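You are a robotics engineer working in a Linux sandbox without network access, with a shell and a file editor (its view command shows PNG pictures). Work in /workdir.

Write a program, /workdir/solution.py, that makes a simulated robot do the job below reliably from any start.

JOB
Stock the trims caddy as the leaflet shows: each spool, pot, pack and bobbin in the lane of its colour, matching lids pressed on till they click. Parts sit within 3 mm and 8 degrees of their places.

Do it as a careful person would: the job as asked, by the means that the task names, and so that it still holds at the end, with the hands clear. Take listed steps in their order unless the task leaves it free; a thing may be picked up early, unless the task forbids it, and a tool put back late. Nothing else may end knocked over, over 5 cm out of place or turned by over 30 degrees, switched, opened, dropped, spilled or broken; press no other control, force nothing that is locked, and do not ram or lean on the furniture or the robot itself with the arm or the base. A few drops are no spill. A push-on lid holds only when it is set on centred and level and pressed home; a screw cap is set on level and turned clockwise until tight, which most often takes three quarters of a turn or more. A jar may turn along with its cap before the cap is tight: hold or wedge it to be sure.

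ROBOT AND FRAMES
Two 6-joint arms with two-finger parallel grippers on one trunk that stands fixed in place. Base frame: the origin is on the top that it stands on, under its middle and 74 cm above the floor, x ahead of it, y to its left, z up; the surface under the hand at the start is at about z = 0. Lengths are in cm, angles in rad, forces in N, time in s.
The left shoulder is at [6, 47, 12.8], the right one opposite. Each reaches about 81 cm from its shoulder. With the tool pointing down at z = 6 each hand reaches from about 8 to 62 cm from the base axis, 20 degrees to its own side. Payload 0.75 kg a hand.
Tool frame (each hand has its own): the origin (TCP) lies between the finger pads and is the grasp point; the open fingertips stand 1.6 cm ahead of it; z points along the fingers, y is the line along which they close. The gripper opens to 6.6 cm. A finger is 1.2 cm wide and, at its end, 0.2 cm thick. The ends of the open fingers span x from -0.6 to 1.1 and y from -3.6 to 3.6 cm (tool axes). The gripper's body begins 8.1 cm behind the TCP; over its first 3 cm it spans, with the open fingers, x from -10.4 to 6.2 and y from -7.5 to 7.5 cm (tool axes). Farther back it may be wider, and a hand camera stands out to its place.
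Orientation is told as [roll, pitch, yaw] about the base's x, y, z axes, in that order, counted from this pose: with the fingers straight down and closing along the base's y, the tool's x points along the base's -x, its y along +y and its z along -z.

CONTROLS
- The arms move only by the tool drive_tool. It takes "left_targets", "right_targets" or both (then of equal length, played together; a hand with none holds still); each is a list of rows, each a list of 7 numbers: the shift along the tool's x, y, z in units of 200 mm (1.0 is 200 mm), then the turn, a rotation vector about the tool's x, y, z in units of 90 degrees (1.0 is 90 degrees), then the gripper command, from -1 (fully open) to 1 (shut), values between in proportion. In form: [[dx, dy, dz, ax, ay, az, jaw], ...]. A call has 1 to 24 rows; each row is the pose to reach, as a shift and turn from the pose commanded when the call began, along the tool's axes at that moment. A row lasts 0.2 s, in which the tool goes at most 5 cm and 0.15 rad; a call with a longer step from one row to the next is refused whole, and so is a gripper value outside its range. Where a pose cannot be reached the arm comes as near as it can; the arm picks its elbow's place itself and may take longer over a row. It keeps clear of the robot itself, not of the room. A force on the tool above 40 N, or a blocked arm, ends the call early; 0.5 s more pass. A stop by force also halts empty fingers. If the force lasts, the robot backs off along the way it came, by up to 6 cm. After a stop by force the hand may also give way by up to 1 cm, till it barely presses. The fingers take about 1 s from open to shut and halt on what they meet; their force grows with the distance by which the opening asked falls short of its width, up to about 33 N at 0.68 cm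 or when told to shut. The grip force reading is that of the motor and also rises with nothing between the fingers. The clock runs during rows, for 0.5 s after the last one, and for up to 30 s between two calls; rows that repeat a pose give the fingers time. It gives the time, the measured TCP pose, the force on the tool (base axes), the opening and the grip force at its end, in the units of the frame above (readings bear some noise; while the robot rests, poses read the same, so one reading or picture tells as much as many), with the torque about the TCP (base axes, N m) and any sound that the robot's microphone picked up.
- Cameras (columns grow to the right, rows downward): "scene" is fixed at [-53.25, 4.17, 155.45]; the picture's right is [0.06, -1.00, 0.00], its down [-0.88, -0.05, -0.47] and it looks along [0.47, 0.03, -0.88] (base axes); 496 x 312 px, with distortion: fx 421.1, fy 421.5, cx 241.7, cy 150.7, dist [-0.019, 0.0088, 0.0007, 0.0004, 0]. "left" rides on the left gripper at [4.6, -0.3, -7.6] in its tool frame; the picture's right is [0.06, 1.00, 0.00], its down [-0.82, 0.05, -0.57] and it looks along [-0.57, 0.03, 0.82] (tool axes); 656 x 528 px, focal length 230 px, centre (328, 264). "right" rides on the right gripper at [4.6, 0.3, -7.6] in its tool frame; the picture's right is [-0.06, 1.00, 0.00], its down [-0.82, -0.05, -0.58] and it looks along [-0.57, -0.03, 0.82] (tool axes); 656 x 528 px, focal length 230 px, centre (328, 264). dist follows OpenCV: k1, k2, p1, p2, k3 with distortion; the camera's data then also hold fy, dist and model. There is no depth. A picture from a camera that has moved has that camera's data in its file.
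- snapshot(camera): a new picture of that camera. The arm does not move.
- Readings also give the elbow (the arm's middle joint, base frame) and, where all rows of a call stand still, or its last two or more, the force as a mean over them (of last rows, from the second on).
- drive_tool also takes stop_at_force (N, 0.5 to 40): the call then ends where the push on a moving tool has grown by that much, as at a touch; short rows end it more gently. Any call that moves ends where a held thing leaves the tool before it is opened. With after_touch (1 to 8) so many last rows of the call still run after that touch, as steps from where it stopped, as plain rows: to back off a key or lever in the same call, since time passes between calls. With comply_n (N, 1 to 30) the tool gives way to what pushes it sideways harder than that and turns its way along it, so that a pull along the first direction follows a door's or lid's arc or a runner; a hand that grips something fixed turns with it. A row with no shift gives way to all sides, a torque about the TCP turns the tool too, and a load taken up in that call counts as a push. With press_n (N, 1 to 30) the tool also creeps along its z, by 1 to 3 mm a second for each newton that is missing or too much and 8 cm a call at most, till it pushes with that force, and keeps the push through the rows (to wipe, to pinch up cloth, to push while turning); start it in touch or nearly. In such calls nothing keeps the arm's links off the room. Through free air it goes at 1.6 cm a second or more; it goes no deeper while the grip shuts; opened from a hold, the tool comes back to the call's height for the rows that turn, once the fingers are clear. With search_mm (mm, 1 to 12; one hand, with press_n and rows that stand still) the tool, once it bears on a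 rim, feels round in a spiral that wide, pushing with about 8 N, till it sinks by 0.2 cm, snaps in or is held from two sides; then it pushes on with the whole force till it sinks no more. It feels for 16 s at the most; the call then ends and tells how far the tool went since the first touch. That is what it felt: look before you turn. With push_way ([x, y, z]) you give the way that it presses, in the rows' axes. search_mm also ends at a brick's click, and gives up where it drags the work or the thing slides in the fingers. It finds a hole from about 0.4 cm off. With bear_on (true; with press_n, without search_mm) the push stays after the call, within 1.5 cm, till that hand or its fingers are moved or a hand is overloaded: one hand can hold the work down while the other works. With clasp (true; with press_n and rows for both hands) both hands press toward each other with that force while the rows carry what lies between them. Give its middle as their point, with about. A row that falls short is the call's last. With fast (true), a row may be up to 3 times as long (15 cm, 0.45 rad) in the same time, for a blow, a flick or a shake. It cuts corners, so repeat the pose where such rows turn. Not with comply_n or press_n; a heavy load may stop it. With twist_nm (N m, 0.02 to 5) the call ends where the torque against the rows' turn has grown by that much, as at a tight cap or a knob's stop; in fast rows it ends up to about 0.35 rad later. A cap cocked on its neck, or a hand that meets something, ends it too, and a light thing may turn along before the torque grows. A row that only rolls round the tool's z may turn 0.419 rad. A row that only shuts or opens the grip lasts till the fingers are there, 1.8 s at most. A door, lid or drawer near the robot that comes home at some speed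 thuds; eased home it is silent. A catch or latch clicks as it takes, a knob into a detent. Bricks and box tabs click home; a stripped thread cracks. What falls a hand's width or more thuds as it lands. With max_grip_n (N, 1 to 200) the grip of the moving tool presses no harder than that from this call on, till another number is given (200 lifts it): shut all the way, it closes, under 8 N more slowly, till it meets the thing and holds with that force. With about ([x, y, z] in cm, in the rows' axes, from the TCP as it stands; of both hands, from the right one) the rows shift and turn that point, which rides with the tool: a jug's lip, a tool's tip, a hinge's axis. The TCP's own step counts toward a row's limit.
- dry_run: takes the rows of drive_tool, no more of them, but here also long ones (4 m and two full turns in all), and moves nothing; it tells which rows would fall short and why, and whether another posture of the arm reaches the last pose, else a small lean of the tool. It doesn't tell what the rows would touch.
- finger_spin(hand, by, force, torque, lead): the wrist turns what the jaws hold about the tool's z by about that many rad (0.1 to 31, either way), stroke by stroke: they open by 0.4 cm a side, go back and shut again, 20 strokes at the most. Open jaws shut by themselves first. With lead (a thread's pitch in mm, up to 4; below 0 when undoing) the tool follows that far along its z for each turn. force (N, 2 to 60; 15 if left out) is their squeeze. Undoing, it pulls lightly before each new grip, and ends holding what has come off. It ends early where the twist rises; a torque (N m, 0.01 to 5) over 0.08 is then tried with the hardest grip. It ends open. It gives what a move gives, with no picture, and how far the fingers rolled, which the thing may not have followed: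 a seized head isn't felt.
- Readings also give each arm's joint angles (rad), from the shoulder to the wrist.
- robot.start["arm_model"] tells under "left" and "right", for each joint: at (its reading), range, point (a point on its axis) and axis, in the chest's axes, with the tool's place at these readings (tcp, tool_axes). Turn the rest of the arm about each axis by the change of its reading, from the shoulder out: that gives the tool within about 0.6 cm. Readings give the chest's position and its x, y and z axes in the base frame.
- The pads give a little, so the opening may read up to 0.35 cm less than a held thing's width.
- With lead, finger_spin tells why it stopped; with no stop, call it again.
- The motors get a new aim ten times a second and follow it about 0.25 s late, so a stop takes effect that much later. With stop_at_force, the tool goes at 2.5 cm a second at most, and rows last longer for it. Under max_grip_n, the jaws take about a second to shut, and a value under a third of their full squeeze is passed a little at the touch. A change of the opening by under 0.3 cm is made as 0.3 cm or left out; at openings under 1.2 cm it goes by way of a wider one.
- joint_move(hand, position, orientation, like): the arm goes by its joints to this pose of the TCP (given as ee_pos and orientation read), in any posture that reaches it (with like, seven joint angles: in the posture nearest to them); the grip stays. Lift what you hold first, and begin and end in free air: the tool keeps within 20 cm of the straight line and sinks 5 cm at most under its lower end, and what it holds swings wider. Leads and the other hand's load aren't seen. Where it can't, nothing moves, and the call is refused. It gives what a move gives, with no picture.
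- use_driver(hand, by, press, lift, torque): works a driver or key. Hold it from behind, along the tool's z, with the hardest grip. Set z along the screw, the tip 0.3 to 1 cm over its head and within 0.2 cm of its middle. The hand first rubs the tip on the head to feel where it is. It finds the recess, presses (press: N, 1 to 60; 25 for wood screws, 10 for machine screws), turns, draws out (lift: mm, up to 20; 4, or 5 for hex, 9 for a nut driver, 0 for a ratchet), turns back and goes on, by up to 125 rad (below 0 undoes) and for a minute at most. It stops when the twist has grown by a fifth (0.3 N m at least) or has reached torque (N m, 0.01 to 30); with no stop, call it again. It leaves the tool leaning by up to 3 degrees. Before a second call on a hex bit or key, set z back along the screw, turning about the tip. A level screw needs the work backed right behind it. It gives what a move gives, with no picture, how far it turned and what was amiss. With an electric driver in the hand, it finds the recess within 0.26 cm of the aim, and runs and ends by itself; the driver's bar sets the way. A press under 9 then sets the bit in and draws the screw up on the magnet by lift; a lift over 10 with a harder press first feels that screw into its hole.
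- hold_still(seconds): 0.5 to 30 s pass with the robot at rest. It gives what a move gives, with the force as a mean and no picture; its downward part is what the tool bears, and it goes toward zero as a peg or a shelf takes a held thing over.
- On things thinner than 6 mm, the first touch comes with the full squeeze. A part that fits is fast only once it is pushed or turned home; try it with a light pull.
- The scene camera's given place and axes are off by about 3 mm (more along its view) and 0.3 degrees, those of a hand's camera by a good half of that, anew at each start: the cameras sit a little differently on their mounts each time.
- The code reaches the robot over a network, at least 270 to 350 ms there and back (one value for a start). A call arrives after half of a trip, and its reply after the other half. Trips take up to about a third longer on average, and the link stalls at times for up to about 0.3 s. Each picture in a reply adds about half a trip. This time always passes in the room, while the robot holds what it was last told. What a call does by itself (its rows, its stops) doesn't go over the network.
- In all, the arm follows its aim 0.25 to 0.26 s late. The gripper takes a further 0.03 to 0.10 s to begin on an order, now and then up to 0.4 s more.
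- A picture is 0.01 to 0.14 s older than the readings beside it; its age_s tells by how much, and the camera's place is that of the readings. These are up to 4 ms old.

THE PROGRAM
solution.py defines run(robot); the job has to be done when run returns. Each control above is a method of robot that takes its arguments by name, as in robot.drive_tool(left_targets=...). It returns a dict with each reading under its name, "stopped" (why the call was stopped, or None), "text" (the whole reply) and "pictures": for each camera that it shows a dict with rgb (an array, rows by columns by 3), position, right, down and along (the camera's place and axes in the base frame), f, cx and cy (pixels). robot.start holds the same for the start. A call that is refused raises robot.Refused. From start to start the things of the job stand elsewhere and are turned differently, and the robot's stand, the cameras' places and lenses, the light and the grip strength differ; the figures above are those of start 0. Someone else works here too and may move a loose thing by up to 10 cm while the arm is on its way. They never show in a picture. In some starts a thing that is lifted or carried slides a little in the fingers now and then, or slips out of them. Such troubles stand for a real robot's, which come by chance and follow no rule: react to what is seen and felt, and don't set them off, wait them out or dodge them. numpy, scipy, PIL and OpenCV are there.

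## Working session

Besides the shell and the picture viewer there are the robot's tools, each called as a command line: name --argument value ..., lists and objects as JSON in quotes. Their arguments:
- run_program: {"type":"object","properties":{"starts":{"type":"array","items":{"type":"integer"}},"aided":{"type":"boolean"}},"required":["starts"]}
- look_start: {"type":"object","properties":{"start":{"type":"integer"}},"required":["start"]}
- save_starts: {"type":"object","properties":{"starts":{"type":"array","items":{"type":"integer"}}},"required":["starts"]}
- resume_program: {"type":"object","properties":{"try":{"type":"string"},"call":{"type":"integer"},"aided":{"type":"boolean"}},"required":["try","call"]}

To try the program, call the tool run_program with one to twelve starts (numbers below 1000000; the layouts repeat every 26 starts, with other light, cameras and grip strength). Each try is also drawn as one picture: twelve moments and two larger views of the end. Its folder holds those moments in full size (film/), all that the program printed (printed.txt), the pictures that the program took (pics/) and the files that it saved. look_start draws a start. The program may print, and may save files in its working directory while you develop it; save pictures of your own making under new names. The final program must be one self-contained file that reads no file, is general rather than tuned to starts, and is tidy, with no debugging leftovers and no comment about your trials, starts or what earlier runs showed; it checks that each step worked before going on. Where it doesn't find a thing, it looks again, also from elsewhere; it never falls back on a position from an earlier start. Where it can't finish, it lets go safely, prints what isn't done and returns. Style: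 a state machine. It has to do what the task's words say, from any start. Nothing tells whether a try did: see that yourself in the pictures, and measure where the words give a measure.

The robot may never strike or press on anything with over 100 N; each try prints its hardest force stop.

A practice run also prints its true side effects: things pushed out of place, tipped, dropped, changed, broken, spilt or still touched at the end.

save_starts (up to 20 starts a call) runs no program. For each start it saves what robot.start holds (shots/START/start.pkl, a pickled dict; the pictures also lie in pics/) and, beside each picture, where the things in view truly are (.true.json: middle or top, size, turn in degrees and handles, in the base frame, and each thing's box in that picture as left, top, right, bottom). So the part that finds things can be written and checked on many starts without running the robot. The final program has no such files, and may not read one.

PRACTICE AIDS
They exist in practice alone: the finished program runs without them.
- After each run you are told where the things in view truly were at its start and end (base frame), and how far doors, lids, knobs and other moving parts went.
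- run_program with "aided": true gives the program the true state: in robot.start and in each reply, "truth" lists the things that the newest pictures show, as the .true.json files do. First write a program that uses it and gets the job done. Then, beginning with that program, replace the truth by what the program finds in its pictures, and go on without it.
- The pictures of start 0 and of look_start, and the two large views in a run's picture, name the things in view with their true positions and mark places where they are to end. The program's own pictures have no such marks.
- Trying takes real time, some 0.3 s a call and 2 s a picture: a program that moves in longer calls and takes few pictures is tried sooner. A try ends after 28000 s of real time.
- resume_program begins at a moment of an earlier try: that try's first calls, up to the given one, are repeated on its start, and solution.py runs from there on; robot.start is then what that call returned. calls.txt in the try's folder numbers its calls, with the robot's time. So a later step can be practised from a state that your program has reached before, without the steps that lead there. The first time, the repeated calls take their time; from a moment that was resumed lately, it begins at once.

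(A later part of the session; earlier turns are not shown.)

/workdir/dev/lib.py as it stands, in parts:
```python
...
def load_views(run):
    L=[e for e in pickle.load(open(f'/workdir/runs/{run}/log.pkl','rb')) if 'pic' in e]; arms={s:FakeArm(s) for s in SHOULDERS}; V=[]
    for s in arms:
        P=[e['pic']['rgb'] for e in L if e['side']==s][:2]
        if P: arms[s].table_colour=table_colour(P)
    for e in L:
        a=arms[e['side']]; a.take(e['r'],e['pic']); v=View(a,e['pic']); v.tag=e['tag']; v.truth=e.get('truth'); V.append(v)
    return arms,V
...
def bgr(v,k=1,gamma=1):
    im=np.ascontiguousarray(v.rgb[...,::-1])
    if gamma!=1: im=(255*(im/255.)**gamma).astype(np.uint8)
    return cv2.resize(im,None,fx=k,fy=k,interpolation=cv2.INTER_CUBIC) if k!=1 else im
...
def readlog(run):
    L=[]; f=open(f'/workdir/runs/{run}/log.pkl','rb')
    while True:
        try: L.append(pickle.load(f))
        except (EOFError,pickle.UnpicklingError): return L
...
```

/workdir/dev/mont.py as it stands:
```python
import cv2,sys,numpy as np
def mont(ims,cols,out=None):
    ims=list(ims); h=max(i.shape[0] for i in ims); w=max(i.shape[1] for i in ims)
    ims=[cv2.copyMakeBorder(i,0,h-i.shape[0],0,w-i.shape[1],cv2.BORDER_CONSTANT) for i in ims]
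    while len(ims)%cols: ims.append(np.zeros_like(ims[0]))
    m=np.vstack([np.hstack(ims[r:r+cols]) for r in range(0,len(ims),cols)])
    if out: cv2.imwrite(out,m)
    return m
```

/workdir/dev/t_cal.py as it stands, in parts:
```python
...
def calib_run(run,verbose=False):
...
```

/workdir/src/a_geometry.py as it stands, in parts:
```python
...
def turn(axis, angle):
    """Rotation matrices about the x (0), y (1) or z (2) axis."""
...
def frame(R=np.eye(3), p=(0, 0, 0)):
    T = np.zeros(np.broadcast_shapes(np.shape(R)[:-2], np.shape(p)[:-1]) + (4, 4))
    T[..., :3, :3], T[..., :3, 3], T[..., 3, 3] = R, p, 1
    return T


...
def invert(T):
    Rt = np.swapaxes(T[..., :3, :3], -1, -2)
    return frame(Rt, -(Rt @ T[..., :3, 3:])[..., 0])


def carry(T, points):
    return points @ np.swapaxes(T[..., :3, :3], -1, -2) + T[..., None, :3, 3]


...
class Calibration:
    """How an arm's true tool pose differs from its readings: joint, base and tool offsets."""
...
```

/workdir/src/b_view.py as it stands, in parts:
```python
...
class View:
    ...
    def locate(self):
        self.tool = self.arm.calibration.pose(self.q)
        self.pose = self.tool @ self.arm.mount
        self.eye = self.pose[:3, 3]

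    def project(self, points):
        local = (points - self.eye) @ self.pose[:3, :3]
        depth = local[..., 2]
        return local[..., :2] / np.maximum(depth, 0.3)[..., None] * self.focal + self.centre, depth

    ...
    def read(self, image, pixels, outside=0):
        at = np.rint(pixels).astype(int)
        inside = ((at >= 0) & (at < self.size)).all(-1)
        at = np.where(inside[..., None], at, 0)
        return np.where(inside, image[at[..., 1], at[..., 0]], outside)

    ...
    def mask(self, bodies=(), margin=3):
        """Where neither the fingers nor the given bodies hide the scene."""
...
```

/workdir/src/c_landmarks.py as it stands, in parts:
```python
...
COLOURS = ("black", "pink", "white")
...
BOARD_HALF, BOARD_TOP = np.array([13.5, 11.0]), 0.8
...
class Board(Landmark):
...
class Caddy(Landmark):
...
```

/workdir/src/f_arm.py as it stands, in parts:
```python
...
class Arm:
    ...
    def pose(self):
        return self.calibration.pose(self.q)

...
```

```bash
cd /workdir; for f in build devhook lib x0 x1 x3 t_cal show; do echo "#### $f"; cat dev/$f.py; done
```

```text
#### build
import glob,sys
src=''.join(open(f).read() for f in sorted(glob.glob('/workdir/src/*.py')))
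if len(sys.argv)>1 and sys.argv[1]!='final':
    src+='\n\n'+open('/workdir/dev/devhook.py').read()
    for f in sys.argv[1:]:
        if f!='log': src+='\n\n'+open(f).read()
    src+='\n\n_run=run\ndef run(robot):\n    r=Rec(robot)\n    try: _run(r)\n    finally: r.save()\n'
open('/workdir/solution.py','w').write(src)
compile(src,'solution.py','exec'); print(len(src.splitlines()),'lines')
#### devhook
import pickle,time,os
np.set_printoptions(suppress=True,linewidth=170,precision=2)
class Rec:
    def __init__(s,robot):
        s.robot=robot; s.start=robot.start; s.Refused=robot.Refused; s.last={k:v for k,v in robot.start.items() if k!='pictures'}; s.n=0; s.truth=robot.start.get('truth')
        s.f=open('log.pkl','wb'); s.put(dict(kind='start',r=robot.start)); globals()['REC']=s
    def put(s,e): pickle.dump(e,s.f); s.f.flush()
    def note(s,**k): s.put(dict(kind='note',n=s.n,**k))
    def save(s): s.f.close()
    def __getattr__(s,name):
        def call(**k):
            r=getattr(s.robot,name)(**k); s.n+=1
            if r.get('truth'): s.truth=r['truth']
            if name!='snapshot': s.last=r
            e=dict(r)
            if name=='snapshot': e['pictures']={c:{a:(cv2.imencode('.png',b)[1].tobytes() if a=='rgb' else b) for a,b in p.items()} for c,p in r['pictures'].items()}
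            s.put(dict(kind=name,n=s.n,args=k,r=e)); return r
        return call
#### lib
import glob,sys,pickle,time,os
sys.path.insert(0,'/workdir/dev')
for _f in sorted(glob.glob('/workdir/src/*.py')): exec(compile(open(_f).read(),_f,'exec'))
from mont import mont
np.set_printoptions(suppress=True,linewidth=170,precision=2)
def ori2R(o): return Rotation.from_euler('xyz',o).as_matrix()@DOWNWARD
class FakeArm:
    def __init__(s,side): s.side=side; s.calibration=Calibration(side); s.mount=None
    def take(s,r,pic):
        T=frame(ori2R(r[s.side+'_orientation']),r[s.side+'_ee_pos']); s.q=arm_joints(SHOULDERS[s.side],T); s.gap=r[s.side+'_finger_gap']
        if s.mount is None:
            U,_,V=np.linalg.svd(np.array([pic['right'],pic['down'],pic['along']]).T); s.mount=invert(T)@frame(U@V,pic['position'])
def load_views(run):
    L=[e for e in pickle.load(open(f'/workdir/runs/{run}/log.pkl','rb')) if 'pic' in e]; arms={s:FakeArm(s) for s in SHOULDERS}; V=[]
    for s in arms:
        P=[e['pic']['rgb'] for e in L if e['side']==s][:2]
        if P: arms[s].table_colour=table_colour(P)
    for e in L:
        a=arms[e['side']]; a.take(e['r'],e['pic']); v=View(a,e['pic']); v.tag=e['tag']; v.truth=e.get('truth'); V.append(v)
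    return arms,V
PAL=np.array([[160,160,160],[0,0,0],[200,100,255],[80,200,80],[0,140,200],[255,0,0]],np.uint8)
def bgr(v,k=1,gamma=1):
    im=np.ascontiguousarray(v.rgb[...,::-1])
    if gamma!=1: im=(255*(im/255.)**gamma).astype(np.uint8)
    return cv2.resize(im,None,fx=k,fy=k,interpolation=cv2.INTER_CUBIC) if k!=1 else im
def dots(im,v,X,k=1,col=(0,255,0),r=0):
    u,d=v.project(X)
    for a in u[d>1]:
        if abs(a).max()<3000: cv2.circle(im,tuple(np.rint((a+.5)*k-.5).astype(int).tolist()),r,col,-1)
    return im
def readlog(run):
    L=[]; f=open(f'/workdir/runs/{run}/log.pkl','rb')
    while True:
        try: L.append(pickle.load(f))
        except (EOFError,pickle.UnpicklingError): return L
def getpic(run,e):
    side=e['args']['camera']; p=dict(e['r']['pictures'][side]); 
    if p['rgb'] is None:
        im=cv2.imread(f"/workdir/runs/{run}/pics/{e['n']:03d}_{side}.png"); p['rgb']=None if im is None else np.ascontiguousarray(im[...,::-1])
    else: p['rgb']=cv2.imdecode(np.frombuffer(p['rgb'],np.uint8),1)
    return side,p
def noted(run,tags):
    """(note, view) pairs for notes that follow a snapshot"""
    out=[]
    for e in readlog(run):
        if e['kind']=='start' or e['kind']=='drive_tool': last=e['r']
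        if e['kind']=='snapshot': snap,at=e,last
        if e['kind']=='note' and e['tag'] in tags:
            side,p=getpic(run,snap)
            if p['rgb'] is None: continue
            a=FakeArm(side); a.mount=e['mount']; a.calibration=Calibration(side,e['cal']); a.table_colour=e['colour']; a.take(at,p); out.append((e,View(a,p)))
    return out
def draw(v,shape,pose,k=4,size=130,gamma=.8):
    im=bgr(v,k,gamma); P,_=shape.outline(carry(invert(pose),v.eye[None])[0]); dots(im,v,carry(pose,P),k,(0,255,0),1 if k>3 else 0)
    c=np.clip(v.project(pose[:3,3])[0],size//2,v.size-size//2).astype(int); return im[(c[1]-size//2)*k:(c[1]+size//2)*k,(c[0]-size//2)*k:(c[0]+size//2)*k]
def commands(run):
    out=[]; C={}
    for e in readlog(run):
        r=e.get('r')
        rd=lambda s: frame(ori2R(r[s+'_orientation']),r[s+'_ee_pos'])
        if e['kind']=='start':
            for s in SHOULDERS: C[s]=rd(s)
        if e['kind']=='joint_move': C[e['args']['hand']]=frame(ori2R(e['args']['orientation']),e['args']['position'])
        if e['kind']=='drive_tool':
            s='left' if 'left_targets' in e['args'] else 'right'; row=np.array(e['args'][s+'_targets'][-1]); C[s]=C[s]@nudge(np.r_[row[:3]*20,row[3:6]*np.pi/2])
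            if r['stopped']: C[s]=rd(s)
            out.append(dict(side=s,n=e['n'],qc=arm_joints(SHOULDERS[s],C[s]),q=arm_joints(SHOULDERS[s],rd(s)),C=C[s],T=rd(s),r=r,args=e['args']))
    return out
#### x0
PINCH=np.array([FINGER_MIDDLE,0,1.3])
def truth_pose(name,cad):
    T={t['name']:t for t in REC.start['truth']}; c=T['trims caddy']; t=T.get(name,dict(yaw=0,centre=[0,0,0],tilt=99))
    W=cad.pose@invert(frame(turn(2,np.radians(c['yaw'])),c['centre'][:2]+[1.8]))
    return W@frame(turn(2,np.radians(t['yaw'])),t['centre']),t['tilt']
NAMES={'bobbin':'%s plastic bobbin','pot':'%s ring pot','lid':'%s pot lid','pack':'%s hook tape pack','spool':'%s trims spool'}
def goto(a,T,**k):
    r=a.follow([a.calibration.joints(T)],**k)
    if r['stopped']: print('STOP',r['stopped'])
def quickcal(a,cad,S,sg):
    goto(a,frame(aim(0),(31,10*sg,21))); p=a.picture(); a.table_colour=table_colour([p['rgb'],REC.start['pictures'][a.side]['rgb']])
    v=View(a,p); a.mount=fit_mount([v,View(a,REC.start['pictures'][a.side])]); v.locate(); m=v.mask()
    pose=cad.search([v],[m],(15,45),(-25,25))
    if cad.pose is None: cad.pose=pose
    S.append(Sighting.of(v,cad,cad.sight(v,m,pose,1.2))); calibrate(S)
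    c=cad.pose[:3,3]
    for dx,dy,z,yaw,tilt in[(2,4,15,-75,10),(-6,2,14,-25,30),(0,9,16,25,0),(0,6,12,-110,20)]:
        T=frame(aim(np.radians(yaw*sg),np.radians(tilt)),[c[0]+dx,c[1]+dy*sg,z])
        if not np.isfinite(a.calibration.joints(T)).all(): continue
        goto(a,T); v=a.look(); f=cad.sight(v,v.mask(),cad.pose,.8); S.append(Sighting.of(v,cad,f)); calibrate(S)
    b=Board(); vs=[]
    for x,y,z,yaw in[(28,24,20,0),(42,32,20,0)]:
        goto(a,frame(aim(yaw),(x,y*sg,z))); vs.append(a.look())
    M=[v.mask() for v in vs]; b.pose=b.search(vs,M,(24,44),sorted((12*sg,44*sg)))
    for v,m in zip(vs,M): S.append(Sighting.of(v,b,b.sight(v,m,b.pose,.5)))
    calibrate(S)
SEAT={'bobbin':(PIN_Y,.5,PIN_HEIGHT),'pot':(RING_Y,1.65,RING_HEIGHT),'lid':(RING_Y,3.05,.8),'pack':(SLOT_Y,2.1,SLOT_HEIGHT),'spool':(PEG_Y,2.9,PEG_HEIGHT)}
GZ={'bobbin':.1,'pot':.4,'lid':.1,'pack':1.0,'spool':1.7}
def az(a,p): d=p-a.shoulder; return np.arctan2(d[1],d[0])
def lean_for(a,p):
    for lean in(0,10,20,30,40,50):
        q=a.calibration.joints(frame(aim(az(a,p),np.radians(lean)),p+np.array([0,0,6])))
        if np.isfinite(q).all() and q[2]>.6: return np.radians(lean)
    return np.radians(50)
def pick(a,kind,col,cad,lean,seat):
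    P,tilt=truth_pose(NAMES[kind]%col,cad); sh=SHAPES[kind]
    if tilt>2: return None
    yaw=az(a,P[:3,3])
    if kind=='pack':
        h=heading(P); yaw=h+np.pi*np.round((yaw-h)/np.pi)
    P[:3,:3]=turn(2,yaw)
    hold=invert(frame(aim(0,lean),np.array([0,0,GZ[kind]])-aim(0,lean)@PINCH))
    G=P@invert(hold); a.opening=OPEN
    goto(a,shift(z=10)@G); a.slide(shift(z=3+sh.half[2]-GZ[kind])@G); v=a.look()
    f=fit_outline(sh.outline,[v],[v.mask()],P,[.5,.5,.1,.01,.01,.05 if kind=='pack' else .001],(12,8,5,3,2,2))
    print(kind,col,'lean %.0f'%np.degrees(lean),'look',round(f.support,2),step_between(P,f.pose)[:3]); REC.note(tag='look',kind_=kind,col=col,pose=f.pose,cal=a.calibration.offsets,mount=a.mount,colour=a.table_colour)
    G=f.pose@invert(hold); a.opening=min(OPEN,2*sh.half[1]+2); a.slide(shift(z=1.5)@G); a.slide(G,.6); a.settle(G)
    hold=invert(a.pose)@f.pose; print('  at',step_between(G,a.pose)[:3],end=' ')
    r=a.grip(0); print('gap',a.gap,r[a.side+'_gripper_force'],end=' ')
    a.slide(shift(z=4)@G,1); a.slide(shift(z=10)@G); print(a.gap)
    return inhand(a,kind,col,hold)
def inhand(a,kind,col,hold):
    v=a.look(); sh=SHAPES[kind]
    f=fit_outline(sh.outline,[v],[v.mask()],v.tool@hold,[.2,.1,.2,.03,.1,.02 if kind=='pack' else .001],(8,5,3,2,2))
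    h=invert(v.tool)@f.pose; print('  hand',round(f.support,2),f.count,step_between(hold,h)*[1,1,1,57,57,57]); REC.note(tag='hand',kind_=kind,col=col,hold=h,cal=a.calibration.offsets,mount=a.mount,colour=a.table_colour)
    return h,v
#### x1
PINCH=np.array([FINGER_MIDDLE,0,1.3])
def truth_pose(name,cad):
    T={t['name']:t for t in REC.start['truth']}; c=T['trims caddy']; t=T[name]
    W=cad.pose@invert(frame(turn(2,np.radians(c['yaw'])),c['centre'][:2]+[1.8]))
    return W@frame(turn(2,np.radians(t['yaw'])),t['centre']),t['tilt']
NAMES={'bobbin':'%s plastic bobbin','pot':'%s ring pot','lid':'%s pot lid','pack':'%s hook tape pack','spool':'%s trims spool'}
def goto(a,T,**k):
    r=a.follow([a.calibration.joints(T)],**k)
    if r['stopped']: print('STOP',r['stopped'])
def quickcal(a,cad,S,sg):
    goto(a,frame(aim(0),(31,10*sg,21))); p=a.picture(); a.table_colour=table_colour([p['rgb'],REC.start['pictures'][a.side]['rgb']])
    v=View(a,p); a.mount=fit_mount([v,View(a,REC.start['pictures'][a.side])]); v.locate(); m=v.mask()
    pose=cad.search([v],[m],(15,45),(-25,25))
    if cad.pose is None: cad.pose=pose
    S.append(Sighting.of(v,cad,cad.sight(v,m,pose,1.2))); calibrate(S)
    c=cad.pose[:3,3]
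    for dx,dy,z,yaw,tilt in[(2,4,15,-75,10),(-6,2,14,-25,30),(0,9,16,25,0),(0,6,12,-110,20)]:
        T=frame(aim(np.radians(yaw*sg),np.radians(tilt)),[c[0]+dx,c[1]+dy*sg,z])
        if not np.isfinite(a.calibration.joints(T)).all(): continue
        goto(a,T); v=a.look(); f=cad.sight(v,v.mask(),cad.pose,.8); S.append(Sighting.of(v,cad,f)); calibrate(S)
    b=Board(); vs=[]
    for x,y,z,yaw in[(28,24,20,0),(42,32,20,0)]:
        goto(a,frame(aim(yaw),(x,y*sg,z))); vs.append(a.look())
    M=[v.mask() for v in vs]; b.pose=b.search(vs,M,(24,44),sorted((12*sg,44*sg)))
    for v,m in zip(vs,M): S.append(Sighting.of(v,b,b.sight(v,m,b.pose,.5)))
    calibrate(S)
SEAT={'bobbin':(PIN_Y,.5,PIN_HEIGHT),'pot':(RING_Y,1.65,RING_HEIGHT),'lid':(RING_Y,3.05,.8),'pack':(SLOT_Y,2.1,SLOT_HEIGHT),'spool':(PEG_Y,2.9,PEG_HEIGHT)}
GZ={'bobbin':.1,'pot':.4,'lid':.1,'pack':1.0,'spool':1.7}
def az(a,p): d=p-a.shoulder; return np.arctan2(d[1],d[0])
def lean_for(a,p):
    for lean in(0,10,20,30,40,50):
        q=a.calibration.joints(frame(aim(az(a,p),np.radians(lean)),p+np.array([0,0,6])))
        if np.isfinite(q).all() and q[2]>.6: return np.radians(lean)
    return np.radians(50)
def pick(a,kind,col,cad,lean,seat):
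    P,tilt=truth_pose(NAMES[kind]%col,cad); sh=SHAPES[kind]
    if tilt>2: return None
    yaw=az(a,P[:3,3])
    if kind=='pack':
        h=heading(P); yaw=h+np.pi*np.round((yaw-h)/np.pi)
    P[:3,:3]=turn(2,yaw)
    hold=invert(frame(aim(0,lean),np.array([0,0,GZ[kind]])-aim(0,lean)@PINCH))
    G=P@invert(hold); a.opening=OPEN
    goto(a,shift(z=10)@G); a.slide(shift(z=3+sh.half[2]-GZ[kind])@G); v=a.look()
    f=fit_outline(sh.outline,[v],[v.mask()],P,[.5,.5,.1,.01,.01,.05 if kind=='pack' else .001],(12,8,5,3,2,2))
    print(kind,col,'lean %.0f'%np.degrees(lean),'look',round(f.support,2),step_between(P,f.pose)[:3]); REC.note(tag='look',kind_=kind,col=col,pose=f.pose,cal=a.calibration.offsets,mount=a.mount,colour=a.table_colour)
    G=f.pose@invert(hold); a.opening=min(OPEN,2*sh.half[1]+2); a.slide(shift(z=1.5)@G); a.slide(G,.6); a.settle(G)
    hold=invert(a.pose)@f.pose; print('  at',step_between(G,a.pose)[:3],end=' ')
    r=a.grip(0); print('gap',a.gap,r[a.side+'_gripper_force'],end=' ')
    a.slide(shift(z=4)@G,1); a.slide(shift(z=10)@G); print(a.gap)
    return inhand(a,kind,col,hold)
def inhand(a,kind,col,hold):
    v=a.look(); sh=SHAPES[kind]
    f=fit_outline(sh.outline,[v],[v.mask()],v.tool@hold,[.2,.1,.2,.03,.1,.02 if kind=='pack' else .001],(8,5,3,2,2))
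    h=invert(v.tool)@f.pose; print('  hand',round(f.support,2),f.count,step_between(hold,h)*[1,1,1,57,57,57]); REC.note(tag='hand',kind_=kind,col=col,hold=h,cal=a.calibration.offsets,mount=a.mount,colour=a.table_colour)
    return h,v
def place(a,kind,col,cad,hold,placed):
    y,z,depth=SEAT[kind]; seat=cad.pose@shift(LANES[col],y,z); yaw=az(a,seat[:3,3])
    if kind=='pack': h=heading(seat); yaw=h+np.pi*np.round((yaw-h)/np.pi)
    local=frame(turn(2,yaw-heading(cad.pose)),(LANES[col],y,z))
    G=cad.pose@local@invert(hold)
    goto(a,shift(z=9)@G); a.slide(shift(z=depth+1.2)@G)
    hold,v=inhand(a,kind,col,hold)
    f=cad.sight(v,v.mask([carry(v.tool@hold,SHAPES[kind].corners)]+[b.corners() for b in placed]),cad.pose,.15); print('  caddy',round(f.support,2),f.count,step_between(cad.pose,f.pose)*[1,1,1,57,57,57])
    seat=f.pose@local; G=seat@invert(hold)
    for dz in (depth+.7,depth+.35,depth+.1,depth-.2,depth-.5):
        a.slide(shift(z=dz)@G,.25); print('   dz %.2f'%(dz-depth),step_between(seat,a.pose@hold)[:3]-[0,0,depth],a.force,(a.q-a.command)*1000)
    if a.pose[2,3]-G[2,3]<depth-.3:
        r=a.slide(shift(z=-.1)@G,.4); print('   end',step_between(seat,a.pose@hold)[:3],a.force,r['stopped'],[l for l in r['text'].split('\n') if 'sound' in l or 'click' in l])
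    inhand(a,kind,col,hold)
    if kind=='lid':
        for F in(10,20,30):
            r=a.play([a.command]*5,press_n=F,push_way=(a.pose[:3,:3].T@-UP).tolist()); a.command=a.q; print('   press',F,step_between(seat,a.pose@hold)[:3],a.force,r['text'][-300:].split('chest axes')[-1][40:],r['stopped'])
    a.grip(min(OPEN,a.gap+1.0)); a.slide(shift(z=3)@a.pose,.8); a.opening=OPEN; a.slide(shift(z=5)@a.pose); a.look(); placed.append(Body(SHAPES[kind],seat))
    a.slide(shift(z=3)@a.pose)
def run(robot):
    A={s:Arm(robot,s) for s in SHOULDERS}; cad=Caddy(); S=[]; placed=[]
    goto(A['left'],frame(aim(0),(30,38,24)))
    for s,sg,jobs in(('right',-1,[(k,c) for k in('bobbin','pot','lid') for c in('pink','white')]),('left',1,[(k,c) for k in('pack','spool') for c in('pink','black')])):
        a=A[s]; quickcal(a,cad,S,sg); done=set()
        for kind,col in jobs:
            if kind=='lid' and ('pot',col) not in done: continue
            seat=cad.pose@shift(LANES[col],*SEAT[kind][:2])
            try:
                h=pick(a,kind,col,cad,lean_for(a,seat[:3,3]),seat)
                if h: place(a,kind,col,cad,h[0],placed); done.add((kind,col))
            except Setback as e: print(e); a.grip(OPEN)
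        goto(a,frame(aim(0),(30,38*sg,24)))
#### x3
def trial(a,kind,col,cad,hold,offs):
    y,z,depth=SEAT[kind]; seat=cad.pose@shift(LANES[col],y,z); yaw=az(a,seat[:3,3])
    local=frame(turn(2,yaw-heading(cad.pose)),(LANES[col],y,z)); G=cad.pose@local@invert(hold)
    goto(a,shift(z=10)@G)
    for off in offs:
        a.slide(shift(z=depth+4)@G); a.slide(shift(z=depth+2.3)@G,.8)
        v=a.look(); sh=SHAPES[kind]; f=fit_outline(sh.outline,[v],[v.mask()],v.tool@hold,[.2,.1,.2,.03,.1,.001],(5,3,2,2)); h=invert(v.tool)@f.pose; dh=step_between(hold,h); hold=h
        REC.note(tag='hand',kind_=kind,col=col,hold=h,cal=a.calibration.offsets,mount=a.mount,colour=a.table_colour)
        f=cad.sight(v,v.mask([carry(v.tool@hold,sh.corners)]),cad.pose,.15)
        seat=f.pose@local; G=seat@shift(*off)@invert(hold); foot=lambda:carry(invert(seat)@a.pose@hold,np.array([[0,0,-sh.half[2]]]))[0]+[0,0,sh.half[2]-depth]
        s='%s dh %s cad %s |'%(off,(dh[[0,2,4]]*[10,10,57]).round(1),(step_between(cad.pose,f.pose)[:2]*10).round(1))
        for dz in (1.6,.95,.3,-.45):
            a.slide(shift(z=depth+dz)@G,.3)
            if dz<1: s+=' %s'%(foot()*10).round(1)
        if foot()[2]>-.28:
            t=REC.last['t']; r=a.play([a.command]*2,press_n=4,search_mm=4,push_way=(a.pose[:3,:3].T@-UP).tolist()); a.command=a.q
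            s+=' SEARCH %.0fs %s F%.0f %s'%(r['t']-t,(foot()*10).round(1),a.force[2],r['stopped']); REC.note(tag='text',text=r['text'])
        print(s)
    if foot()[2]<-.28: a.slide(shift(z=-.1)@seat@invert(hold),.4)
    a.grip(min(OPEN,a.gap+1.0)); a.slide(shift(z=3)@a.pose,.8); a.opening=OPEN; a.slide(shift(z=7)@a.pose)
def run(robot):
    A={s:Arm(robot,s) for s in SHOULDERS}; cad=Caddy(); S=[]
    for a in A.values(): a.anchor()
    goto(A['left'],frame(aim(0),(30,38,24)))
    for s,sg,kind in(('right',-1,'bobbin'),('left',1,'spool')):
        a=A[s]; quickcal(a,cad,S,sg); col='pink'
        seat=cad.pose@shift(LANES[col],*SEAT[kind][:2])
        h=pick(a,kind,col,cad,lean_for(a,seat[:3,3]),seat)
        if h: trial(a,kind,col,cad,h[0],[(0,0),(0,0),(.15,0),(0,0),(0,.15),(-.25,0),(0,-.25),(0,0)])
        goto(a,frame(aim(0),(30,38*sg,24)))
#### t_cal
exec(open('/workdir/dev/lib.py').read())
def calib_run(run,verbose=False):
    arms,V=load_views(run); cad=Caddy(); S=[]
    tr=[t for t in V[0].truth if t['name']=='trims caddy'][0]
    for s in('right','left'):
        a=arms[s]; vs=[v for v in V if v.arm is a and v.tag!='start']
        m0=a.mount; a.mount=fit_mount([v for v in V if v.arm is a][:2]); m1=a.mount; a.mount=m0; a.mount=fit_mount(vs[:6])
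        print('  mount',m0[:3,3],m1[:3,3],a.mount[:3,3])
        for i,v in enumerate(vs[:4]):
            v.locate(); m=v.mask()
            pose=cad.search([v],[m],(15,45),(-25,25)) if i==0 else cad.pose
            if cad.pose is None: cad.pose=pose
            f=cad.sight(v,m,pose,1.2 if i==0 else 0.8)
            if verbose: print(s,i,round(f.support,2),f.count,step_between(cad.pose,f.pose))
            if f.support>.3: S.append(Sighting.of(v,cad,f)); calibrate(S)
    boards=[]
    for s,sg in(('right',-1),('left',1)):
        vs=[v for v in V if v.arm.side==s and v.tag=='survey']
        for v in vs: v.locate()
        M=[v.mask() for v in vs]; b=Board(); b.pose=b.search(vs,M,(24,44),sorted((12*sg,44*sg))); boards.append(b)
        for v,m in zip(vs,M):
            for lm in(b,cad):
                if lm is cad and v is vs[0]: continue
                f=lm.sight(v,m,lm.pose,.3)
                if verbose: print(s,type(lm).__name__,round(f.support,2),f.count,step_between(lm.pose,f.pose)*[1,1,1,57,57,57])
                if f.support>.3 and f.count>40: S.append(Sighting.of(v,lm,f))
    calibrate(S)
    for v in V: v.locate()
    e=np.array([np.einsum('i,ij',step_between(s.view.pose@s.relative,s.landmark.pose),s.weight) for s in S])
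    print(run,'caddy err',cad.pose[:2,3]-tr['centre'][:2],round((np.degrees(heading(cad.pose))-tr['yaw']+180)%360-180,1),'n',len(S),'chi',np.sqrt((e**2).mean(1)).round(1).max(),np.median(np.sqrt((e**2).mean(1))).round(2),[b.pose[:2,3] for b in boards])
    return arms,V,cad,boards,S
if __name__=='__main__':
    for run in sys.argv[1:]:
        t=time.time(); arms,V,cad,boards,S=calib_run('010_start'+run,len(sys.argv)==2); print(time.time()-t)
#### show
import sys,pickle,cv2,numpy as np
sys.path.insert(0,'dev')
from mont import mont
L=pickle.load(open(sys.argv[1]+'/log.pkl','rb'))
idx=[int(i) for i in sys.argv[2].split(',')]
mont([np.ascontiguousarray(L[i]['pic']['rgb'][...,::-1]) for i in idx],int(sys.argv[3]) if len(sys.argv)>3 else 3,'v/a.png')
print([(i,e['side'][0],e['tag']) for i,e in enumerate(L)])
```

View /workdir/start0/pics/000_scene.png

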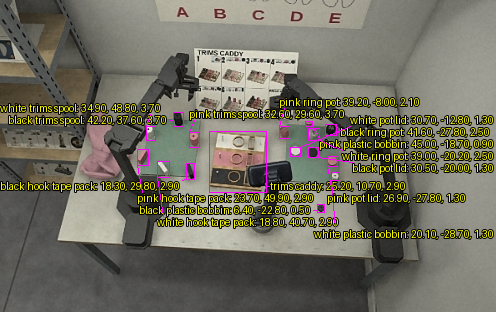

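```bash
cd /workdir && ls runs/013_start2 runs/013_start2/film | head -40; cat runs/013_start2/printed.txt | tail -30
```

```text
runs/013_start2:
calls.txt
film
film.png
log.pkl
pics
printed.txt
solution.py

runs/013_start2/film:
00_0s.png
01_19s.png
02_43s.png
03_61s.png
04_79s.png
05_103s.png
06_126s.png
07_160s.png
08_197s.png
09_234s.png
10_305s.png
11_345s.png
bobbin pink lean 0 look 0.84 [-0.24 -0.05  0.03]
  at [ 0.03 -0.01  0.02] gap 2.48 30.0 2.48
  hand 0.8 65 [-0.05 -0.01  0.05 -0.3  -1.32 -0.  ]
(0, 0) dh [ 0.5 -0.6 -1.9] cad [-1.4  0.5] | [ 0.2 -0.1  9.5] [ 0.4 -0.1  2.5] [ 0.1 -0.8 -3.3]
(0, 0) dh [ 0.1 -0.2  0.5] cad [-1.7  0.6] | [-1.   0.3  9.9] [0.2 0.  2.7] [-0.3  0.  -3.7]
(0.15, 0) dh [-0.   0.  -0.3] cad [-1.5  0.1] | [-0.9  0.5  6.4] [ 0.9 -0.5  3.2] [ 1.9 -0.4 -4.2]
(0, 0) dh [-0.   0.   0.2] cad [-1.7  0.4] | [-0.2  0.6  9.1] [-0.6  0.3  3.8] [-0.5 -0.6 -4.8]
(0, 0.15) dh [-0.  0. -0.] cad [-1.3  0.4] | [-0.5  1.   8.8] [0.2 2.2 2. ] [ 0.8  2.2 -3. ]
(-0.25, 0) dh [ 0.   0.  -0.3] cad [-1.2  0.4] | [-2.1 -0.1 10.8] [-2.9 -0.8  1.7] [-2.6 -0.1 -3.1]
(0, -0.25) dh [ 0.  -0.1 -0.1] cad [-1.2  0.1] | [ 1.1 -3.  10.6] [-0.2 -3.   2.5] [-0.1 -2.5 -4.8]
(0, 0) dh [ 0.  -0.1  0.1] cad [-1.8  0.3] | [ 0.6  0.3 10.7] [0.3 0.3 3.3] [-0.8  0.1 -5.9]
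spool pink lean 0 look 0.03 [-0.13  0.36 -0.  ]
  at [ 0.01 -0.02  0.08] gap 0.0 21.4 0.0
  hand 0.1 83 [ 0.05 -0.04 -0.01 -0.14 -2.32  0.01]
(0, 0) dh [ 0.  -0.  -0.8] cad [-0.9 -0.7] | [ 0.8 -0.3  8.9] [-0.4 -0.3  2.4] [-0.2  0.3 -6.8]
(0, 0) dh [0.3 0.1 0.8] cad [-1.  -0.5] | [-0.8  1.1  9.3] [ 0.8 -0.5  3.9] [ 0.  -0.3 -3.2]
(0.15, 0) dh [ 0.1 -0.1 -1.1] cad [-0.6 -0.4] | [0.9 1.3 5.8] [ 1.9 -1.5  2.4] [ 0.6  1.9 -5.4]
(0, 0) dh [-0.6 -0.2 -0.5] cad [-0.9 -0.5] | [ 0.7 -0.5 10.7] [-0.5 -0.6  2.7] [-1.  -0.6 -8.2]
(0, 0.15) dh [-0.5  0.1  0.8] cad [-0.8 -0.4] | [ 1.6  1.5 11.4] [-0.6  1.3  3.1] [ 0.6  0.7 -3.3]
(-0.25, 0) dh [0.5 0.1 0.1] cad [-0.8 -0.6] | [-2.8 -0.7  8.3] [-3.8 -0.7  1.3] [-1.7  0.  -2. ] SEARCH 18s [  5.8  19.4 -79.5] F2 stopped in row 2 (left hand): it sank and bears again, or is held from two sides; the commanded pose is now the measured one
(0, -0.25) dh [-0.3 -0.1  0.1] cad [-0.7 -0.5] | [ 0.1 -3.2  8.5] [-0.4 -3.   4.1] [ 0.7 -2.7 -3.2]
(0, 0) dh [ 0.1  0.1 -1.3] cad [-0.7 -0.7] | [-0.1  2.7  7.6] [ 1.6 -1.1  4.8] [-0.   0.4 -3.2]
```

View /workdir/runs/013_start2/film.png

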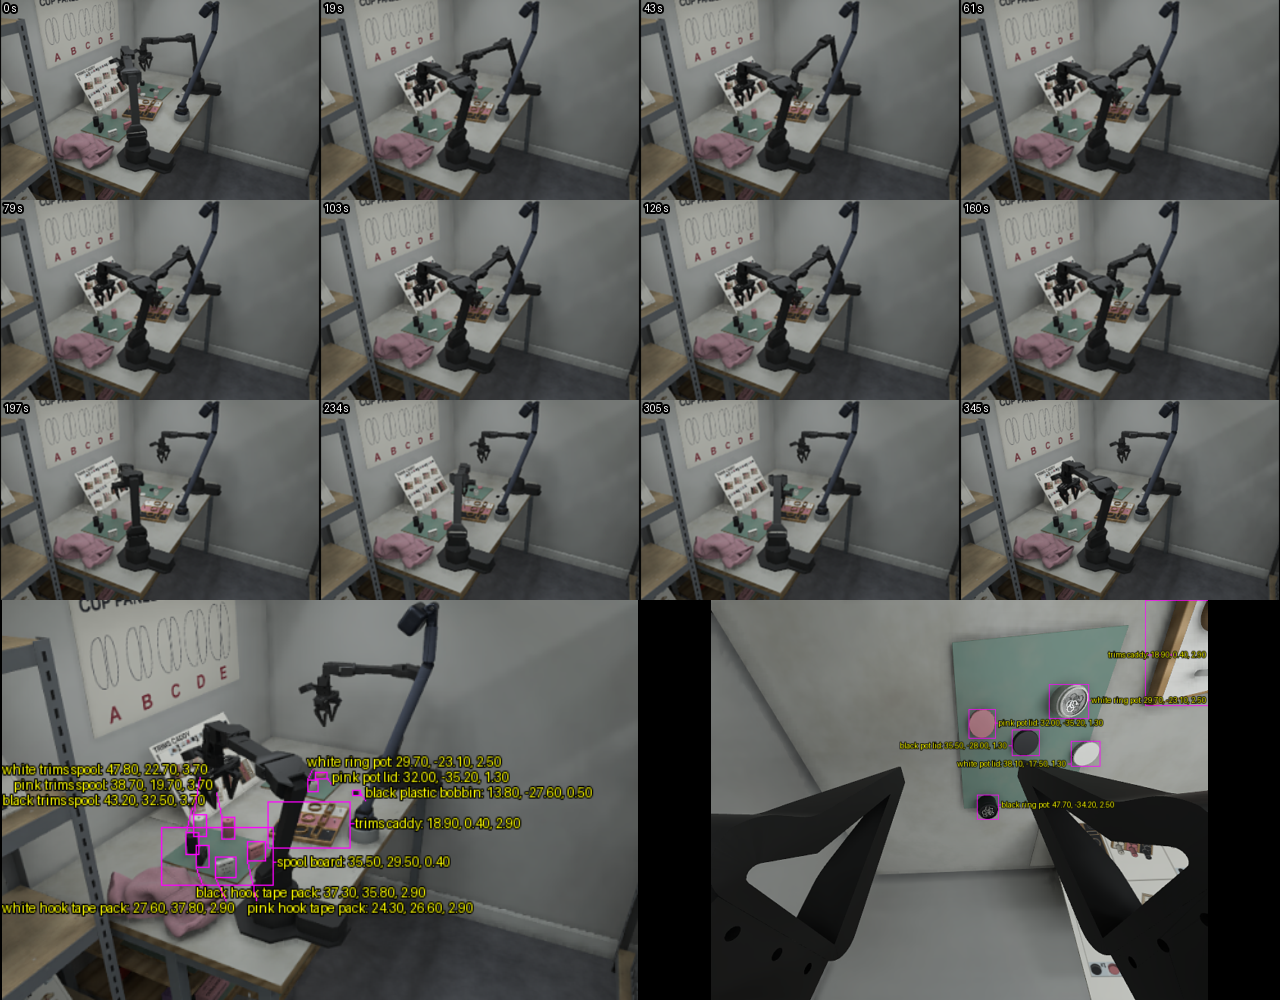

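```bash
cd /workdir && cat > /tmp/a.py <<'E'
exec(open('/workdir/dev/lib.py').read())
L=readlog('013_start2')
prev={}
for e in L:
    r=e.get('r')
    if r and r.get('truth'):
        for t in r['truth']:
            c=np.array(t['centre'])
            if t['name'] in prev and np.linalg.norm(c-prev[t['name']])>0.4 and 'bobbin' not in t['name']:
                print(e.get('n'),e['kind'],r.get('t'),t['name'],prev[t['name']],c)
            prev[t['name']]=c
print(L[0]['r']['truth'][0])
E
python /tmp/a.py
```

```text
8 drive_tool 15.4 trims caddy [27.4  1.6  2.9] [18.9  0.5  2.9]
{'name': 'trims caddy', 'centre': [27.4, 1.6, 2.9], 'size': [25.0, 21.0, 5.8], 'yaw': -80.0, 'tilt': 0, 'foot_top_z': [0.0, 5.8]}
```

```bash
cd /workdir && cat dev/mont.py && cat > /tmp/a.py <<'E'
exec(open('/workdir/dev/t_cal.py').read().split("if __name__")[0])
D={}
for s in (0,1,3,4,6,9,15,17,22,24):
    arms,V,cad,boards,S=calib_run('010_start%d'%s)
    D[s]=(V,cad,boards)
    T={}
    for v in V:
        for t in v.truth: T[t['name']]=t
    pickle.dump(dict(cal={k:(a.calibration.offsets,a.mount) for k,a in arms.items()},cad=cad.pose,boards=[b.pose for b in boards],truth=T),open('dev/cal%d.pkl'%s,'wb'))
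print(sorted(T))
E
python /tmp/a.py | grep -v mount
```

```text
import cv2,sys,numpy as np
def mont(ims,cols,out=None):
    ims=list(ims); h=max(i.shape[0] for i in ims); w=max(i.shape[1] for i in ims)
    ims=[cv2.copyMakeBorder(i,0,h-i.shape[0],0,w-i.shape[1],cv2.BORDER_CONSTANT) for i in ims]
    while len(ims)%cols: ims.append(np.zeros_like(ims[0]))
    m=np.vstack([np.hstack(ims[r:r+cols]) for r in range(0,len(ims),cols)])
    if out: cv2.imwrite(out,m)
    return m
010_start0 caddy err [0.39 0.15] 0.2 n 35 chi 2.4 0.82 [array([ 30.92, -19.92]), array([30.85, 39.76])]
010_start1 caddy err [ 0.59 -0.29] -0.2 n 37 chi 1.7 0.84 [array([ 35.95, -23.41]), array([36.46, 34.82])]
010_start3 caddy err [-0.3   0.31] 0.1 n 39 chi 1.7 0.81 [array([ 35.24, -27.85]), array([35.11, 29.95])]
010_start4 caddy err [0.28 0.05] 0.1 n 38 chi 3.1 0.81 [array([ 35.79, -33.04]), array([35.72, 24.68])]
010_start6 caddy err [0.33 0.3 ] 0.3 n 35 chi 2.7 0.8 [array([ 36.13, -22.61]), array([35.7 , 35.49])]
010_start9 caddy err [0.23 0.42] 1.1 n 40 chi 2.0 0.75 [array([ 36.89, -27.7 ]), array([35.22, 30.02])]
010_start15 caddy err [0.44 0.3 ] 0.4 n 38 chi 1.6 0.72 [array([ 34.51, -28.33]), array([35.83, 29.93])]
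010_start17 caddy err [-0.14 -0.41] -0.5 n 38 chi 2.0 0.82 [array([ 35.08, -28.48]), array([35.49, 29.22])]
010_start22 caddy err [0.23 0.38] 0.5 n 35 chi 2.2 0.79 [array([ 36.03, -28.87]), array([35.46, 30.1 ])]
010_start24 caddy err [ 0.12 -0.39] 0.1 n 38 chi 1.7 0.75 [array([ 35.44, -38.48]), array([35.49, 19.92])]
['black hook tape pack', 'black plastic bobbin', 'black pot lid', 'black ring pot', 'black trims spool', 'pink hook tape pack', 'pink plastic bobbin', 'pink pot lid', 'pink ring pot', 'pink sleep shorts', 'pink trims spool', 'pot board', 'spool board', 'trims caddy', 'trims caddy leaflet', 'white hook tape pack', 'white plastic bobbin', 'white pot lid', 'white ring pot', 'white trims spool']
```

```bash
cd /workdir && cat > /tmp/b.py <<'E'
exec(open('/workdir/dev/lib.py').read())
for run in ('011_start13','011_start2','012_start13'):
    for e in readlog(run):
        r=e.get('r')
        if r and 'heard' in r.get('text','') : print(run,e['n'],e['args'].get('press_n'),[l for l in r['text'].split('\n') if 'heard' in l],{k:v for k,v in r.items() if k in('heard','sound','sounds')})
        if r and e['kind']=='drive_tool' and e['args'].get('press_n'): print(run,e['n'],e['args'].get('press_n'),r['right_wrist_force'],r['right_ee_pos'],r['t'])
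print(r.keys())
import json
for s in range(26):
    T={}
    for f in glob.glob(f'shots/{s}/pics/*.true.json'):
        j=json.load(open(f))
        for t in (j if isinstance(j,list) else j.get('things',j)): T[t['name']]=t
    print(s,' '.join('%s%s(%d,%d,%.1f|%d)'%(n[0],n.split()[-1][:3],*t['centre'],t['tilt']) for n,t in sorted(T.items()) if n.split()[0] in COLOURS and t.get('tilt',0)>2 and 'shorts' not in n))
E
python /tmp/b.py
```

```text
011_start13 145 10 [-0.5, -0.4, 10.8] [25.19, 0.38, 6.03] 261.9
011_start13 146 20 [-1.8, -1.7, 20.7] [25.2, 0.41, 6.01] 263.8
011_start13 147 30 ['heard: snap'] {'heard': 'snap'}
011_start13 147 30 [-4.6, -5.9, 29.5] [25.15, 0.44, 5.71] 265.6
011_start13 170 None ['heard: snap'] {'heard': 'snap'}
011_start13 173 10 [-0.9, -6.0, 11.3] [17.55, -2.22, 5.93] 310.1
011_start13 174 20 [-2.5, -8.1, 21.2] [17.54, -2.22, 5.91] 312.0
011_start13 175 30 [-3.7, -10.3, 25.9] [17.58, -2.0, 5.55] 313.8
dict_keys(['stopped', 'text', 't', 'left_ee_pos', 'left_orientation', 'left_wrist_force', 'left_wrist_torque', 'left_finger_gap', 'left_gripper_force', 'left_joint angles', 'left_elbow', 'right_ee_pos', 'right_orientation', 'right_wrist_force', 'right_wrist_torque', 'right_finger_gap', 'right_gripper_force', 'right_joint angles', 'right_elbow', "left joints allow a turn about the tool's z of", 'chest position', 'chest axes', 'stops so far', 'truth', 'pictures'])
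0 pbob(45,-18,0.9|21) ppot(39,-8,2.1|18)
1 bpot(48,-35,2.2|20) ppot(43,-11,2.2|20) wspo(17,20,1.7|90)
2 
3 bpac(33,43,0.8|90) bbob(21,-27,1.0|25) pbob(21,-21,1.2|35) wspo(40,15,1.7|90)
4 bpac(48,11,2.6|12) bpot(50,-44,2.1|16) wpot(50,-33,2.1|16) wspo(53,20,1.7|90)
5 bpac(31,16,2.6|12) bpot(48,-40,2.1|17) pbob(26,-16,1.2|36)
6 blid(21,-18,1.1|18) pbob(24,-11,1.2|38)
7 bbob(24,-29,1.0|26) plid(21,-15,1.2|21) wspo(53,44,1.7|90)
8 bspo(54,38,1.7|90) plid(49,-27,1.2|19)
9 bspo(53,27,1.7|90) pspo(31,14,2.8|64) wpac(33,43,1.4|84)
10 bpac(28,26,2.6|12) bspo(50,23,1.7|90)
11 bpac(43,17,2.6|12) pbob(21,-22,1.0|26) pspo(24,14,2.6|70)
12 bspo(53,31,1.7|90) pbob(21,-21,1.0|24) wspo(45,45,1.7|90)
13 
14 bbob(30,-40,0.9|20)
15 blid(47,-36,1.1|18) ppac(29,43,1.0|83) wpot(20,-17,2.1|18)
16 blid(21,-24,1.2|19) bpot(33,-40,2.2|19) wspo(26,14,1.7|90)
17 bpac(44,44,0.8|90) bpot(50,-28,2.1|16) bspo(53,28,1.7|90) ppac(30,43,0.8|90) wpac(24,42,2.6|13) wpot(45,-40,2.1|16)
18 bpot(46,-35,2.2|20) pbob(21,-18,1.1|30)
19 wlid(31,-16,1.2|21)
20 wpac(24,40,0.8|90)
21 ppac(28,43,1.1|81) pbob(24,-15,0.9|21)
22 pbob(45,-16,0.9|21) plid(21,-18,1.0|14) wpac(24,44,0.9|87) wbob(21,-28,1.0|26) wlid(36,-17,1.2|21)
23 bspo(26,13,2.5|71)
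24 bbob(24,-49,1.0|27) bspo(48,34,1.7|90) plid(37,-49,1.2|20) wlid(34,-26,1.2|20)
25 bspo(47,44,1.7|90) plid(21,-24,1.2|22)
```

```bash
cd /workdir && cat >> dev/lib.py <<'E'
NAMES={'bobbin':'%s plastic bobbin','pot':'%s ring pot','lid':'%s pot lid','pack':'%s hook tape pack','spool':'%s trims spool'}
def load_cal(s):
    arms,V=load_views('010_start%d'%s); C=pickle.load(open('/workdir/dev/cal%d.pkl'%s,'rb'))
    for k,a in arms.items(): a.calibration=Calibration(k,C['cal'][k][0]); a.mount=C['cal'][k][1]
    for v in V: v.locate()
    cad=Caddy(); cad.pose=C['cad']; boards=[Board(),Board()]
    for b,p in zip(boards,C['boards']): b.pose=p
    c=C['truth']['trims caddy']; W=cad.pose@invert(frame(turn(2,np.radians(c['yaw'])),c['centre'][:2]+[1.8]))
    T={(k,col):(carry(W,np.array([C['truth'][n%col]['centre']]))[0],C['truth'][n%col]) for k,n in NAMES.items() for col in COLOURS if n%col in C['truth']}
    return arms,V,cad,boards,T
E
cat > /tmp/a.py <<'E'
exec(open('/workdir/dev/lib.py').read())
ims=[]
for s in (0,1,3,4,6,9,15,17,22,24):
    arms,V,cad,boards,T=load_cal(s)
    for (k,col),(p,t) in T.items():
        if col!='white': continue
        if min((abs(carry(invert(b.pose),p[None])[0,:2])-BOARD_HALF).max() for b in boards)<-1: continue
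        c=[]
        for v in V:
            u,d=v.project(p)
            if v.tag=='survey' and v.read(v.mask(),u[None])[0] and (u>40).all() and (u<v.size-40).all(): c.append((d,np.linalg.norm(p-v.eye),v,u))
        c.sort(key=lambda x:x[1])
        for _,_,v,u in c[:2]:
            u=u.astype(int); im=cv2.resize(bgr(v)[u[1]-40:u[1]+40,u[0]-40:u[0]+40],None,fx=2,fy=2,interpolation=cv2.INTER_CUBIC); cv2.putText(im,f'{s}{k}',(2,12),0,.4,(0,0,255)); ims.append(im)
print(len(ims)); mont(ims,8,'v/a.png')
E
python /tmp/a.py
```

```text
35
```

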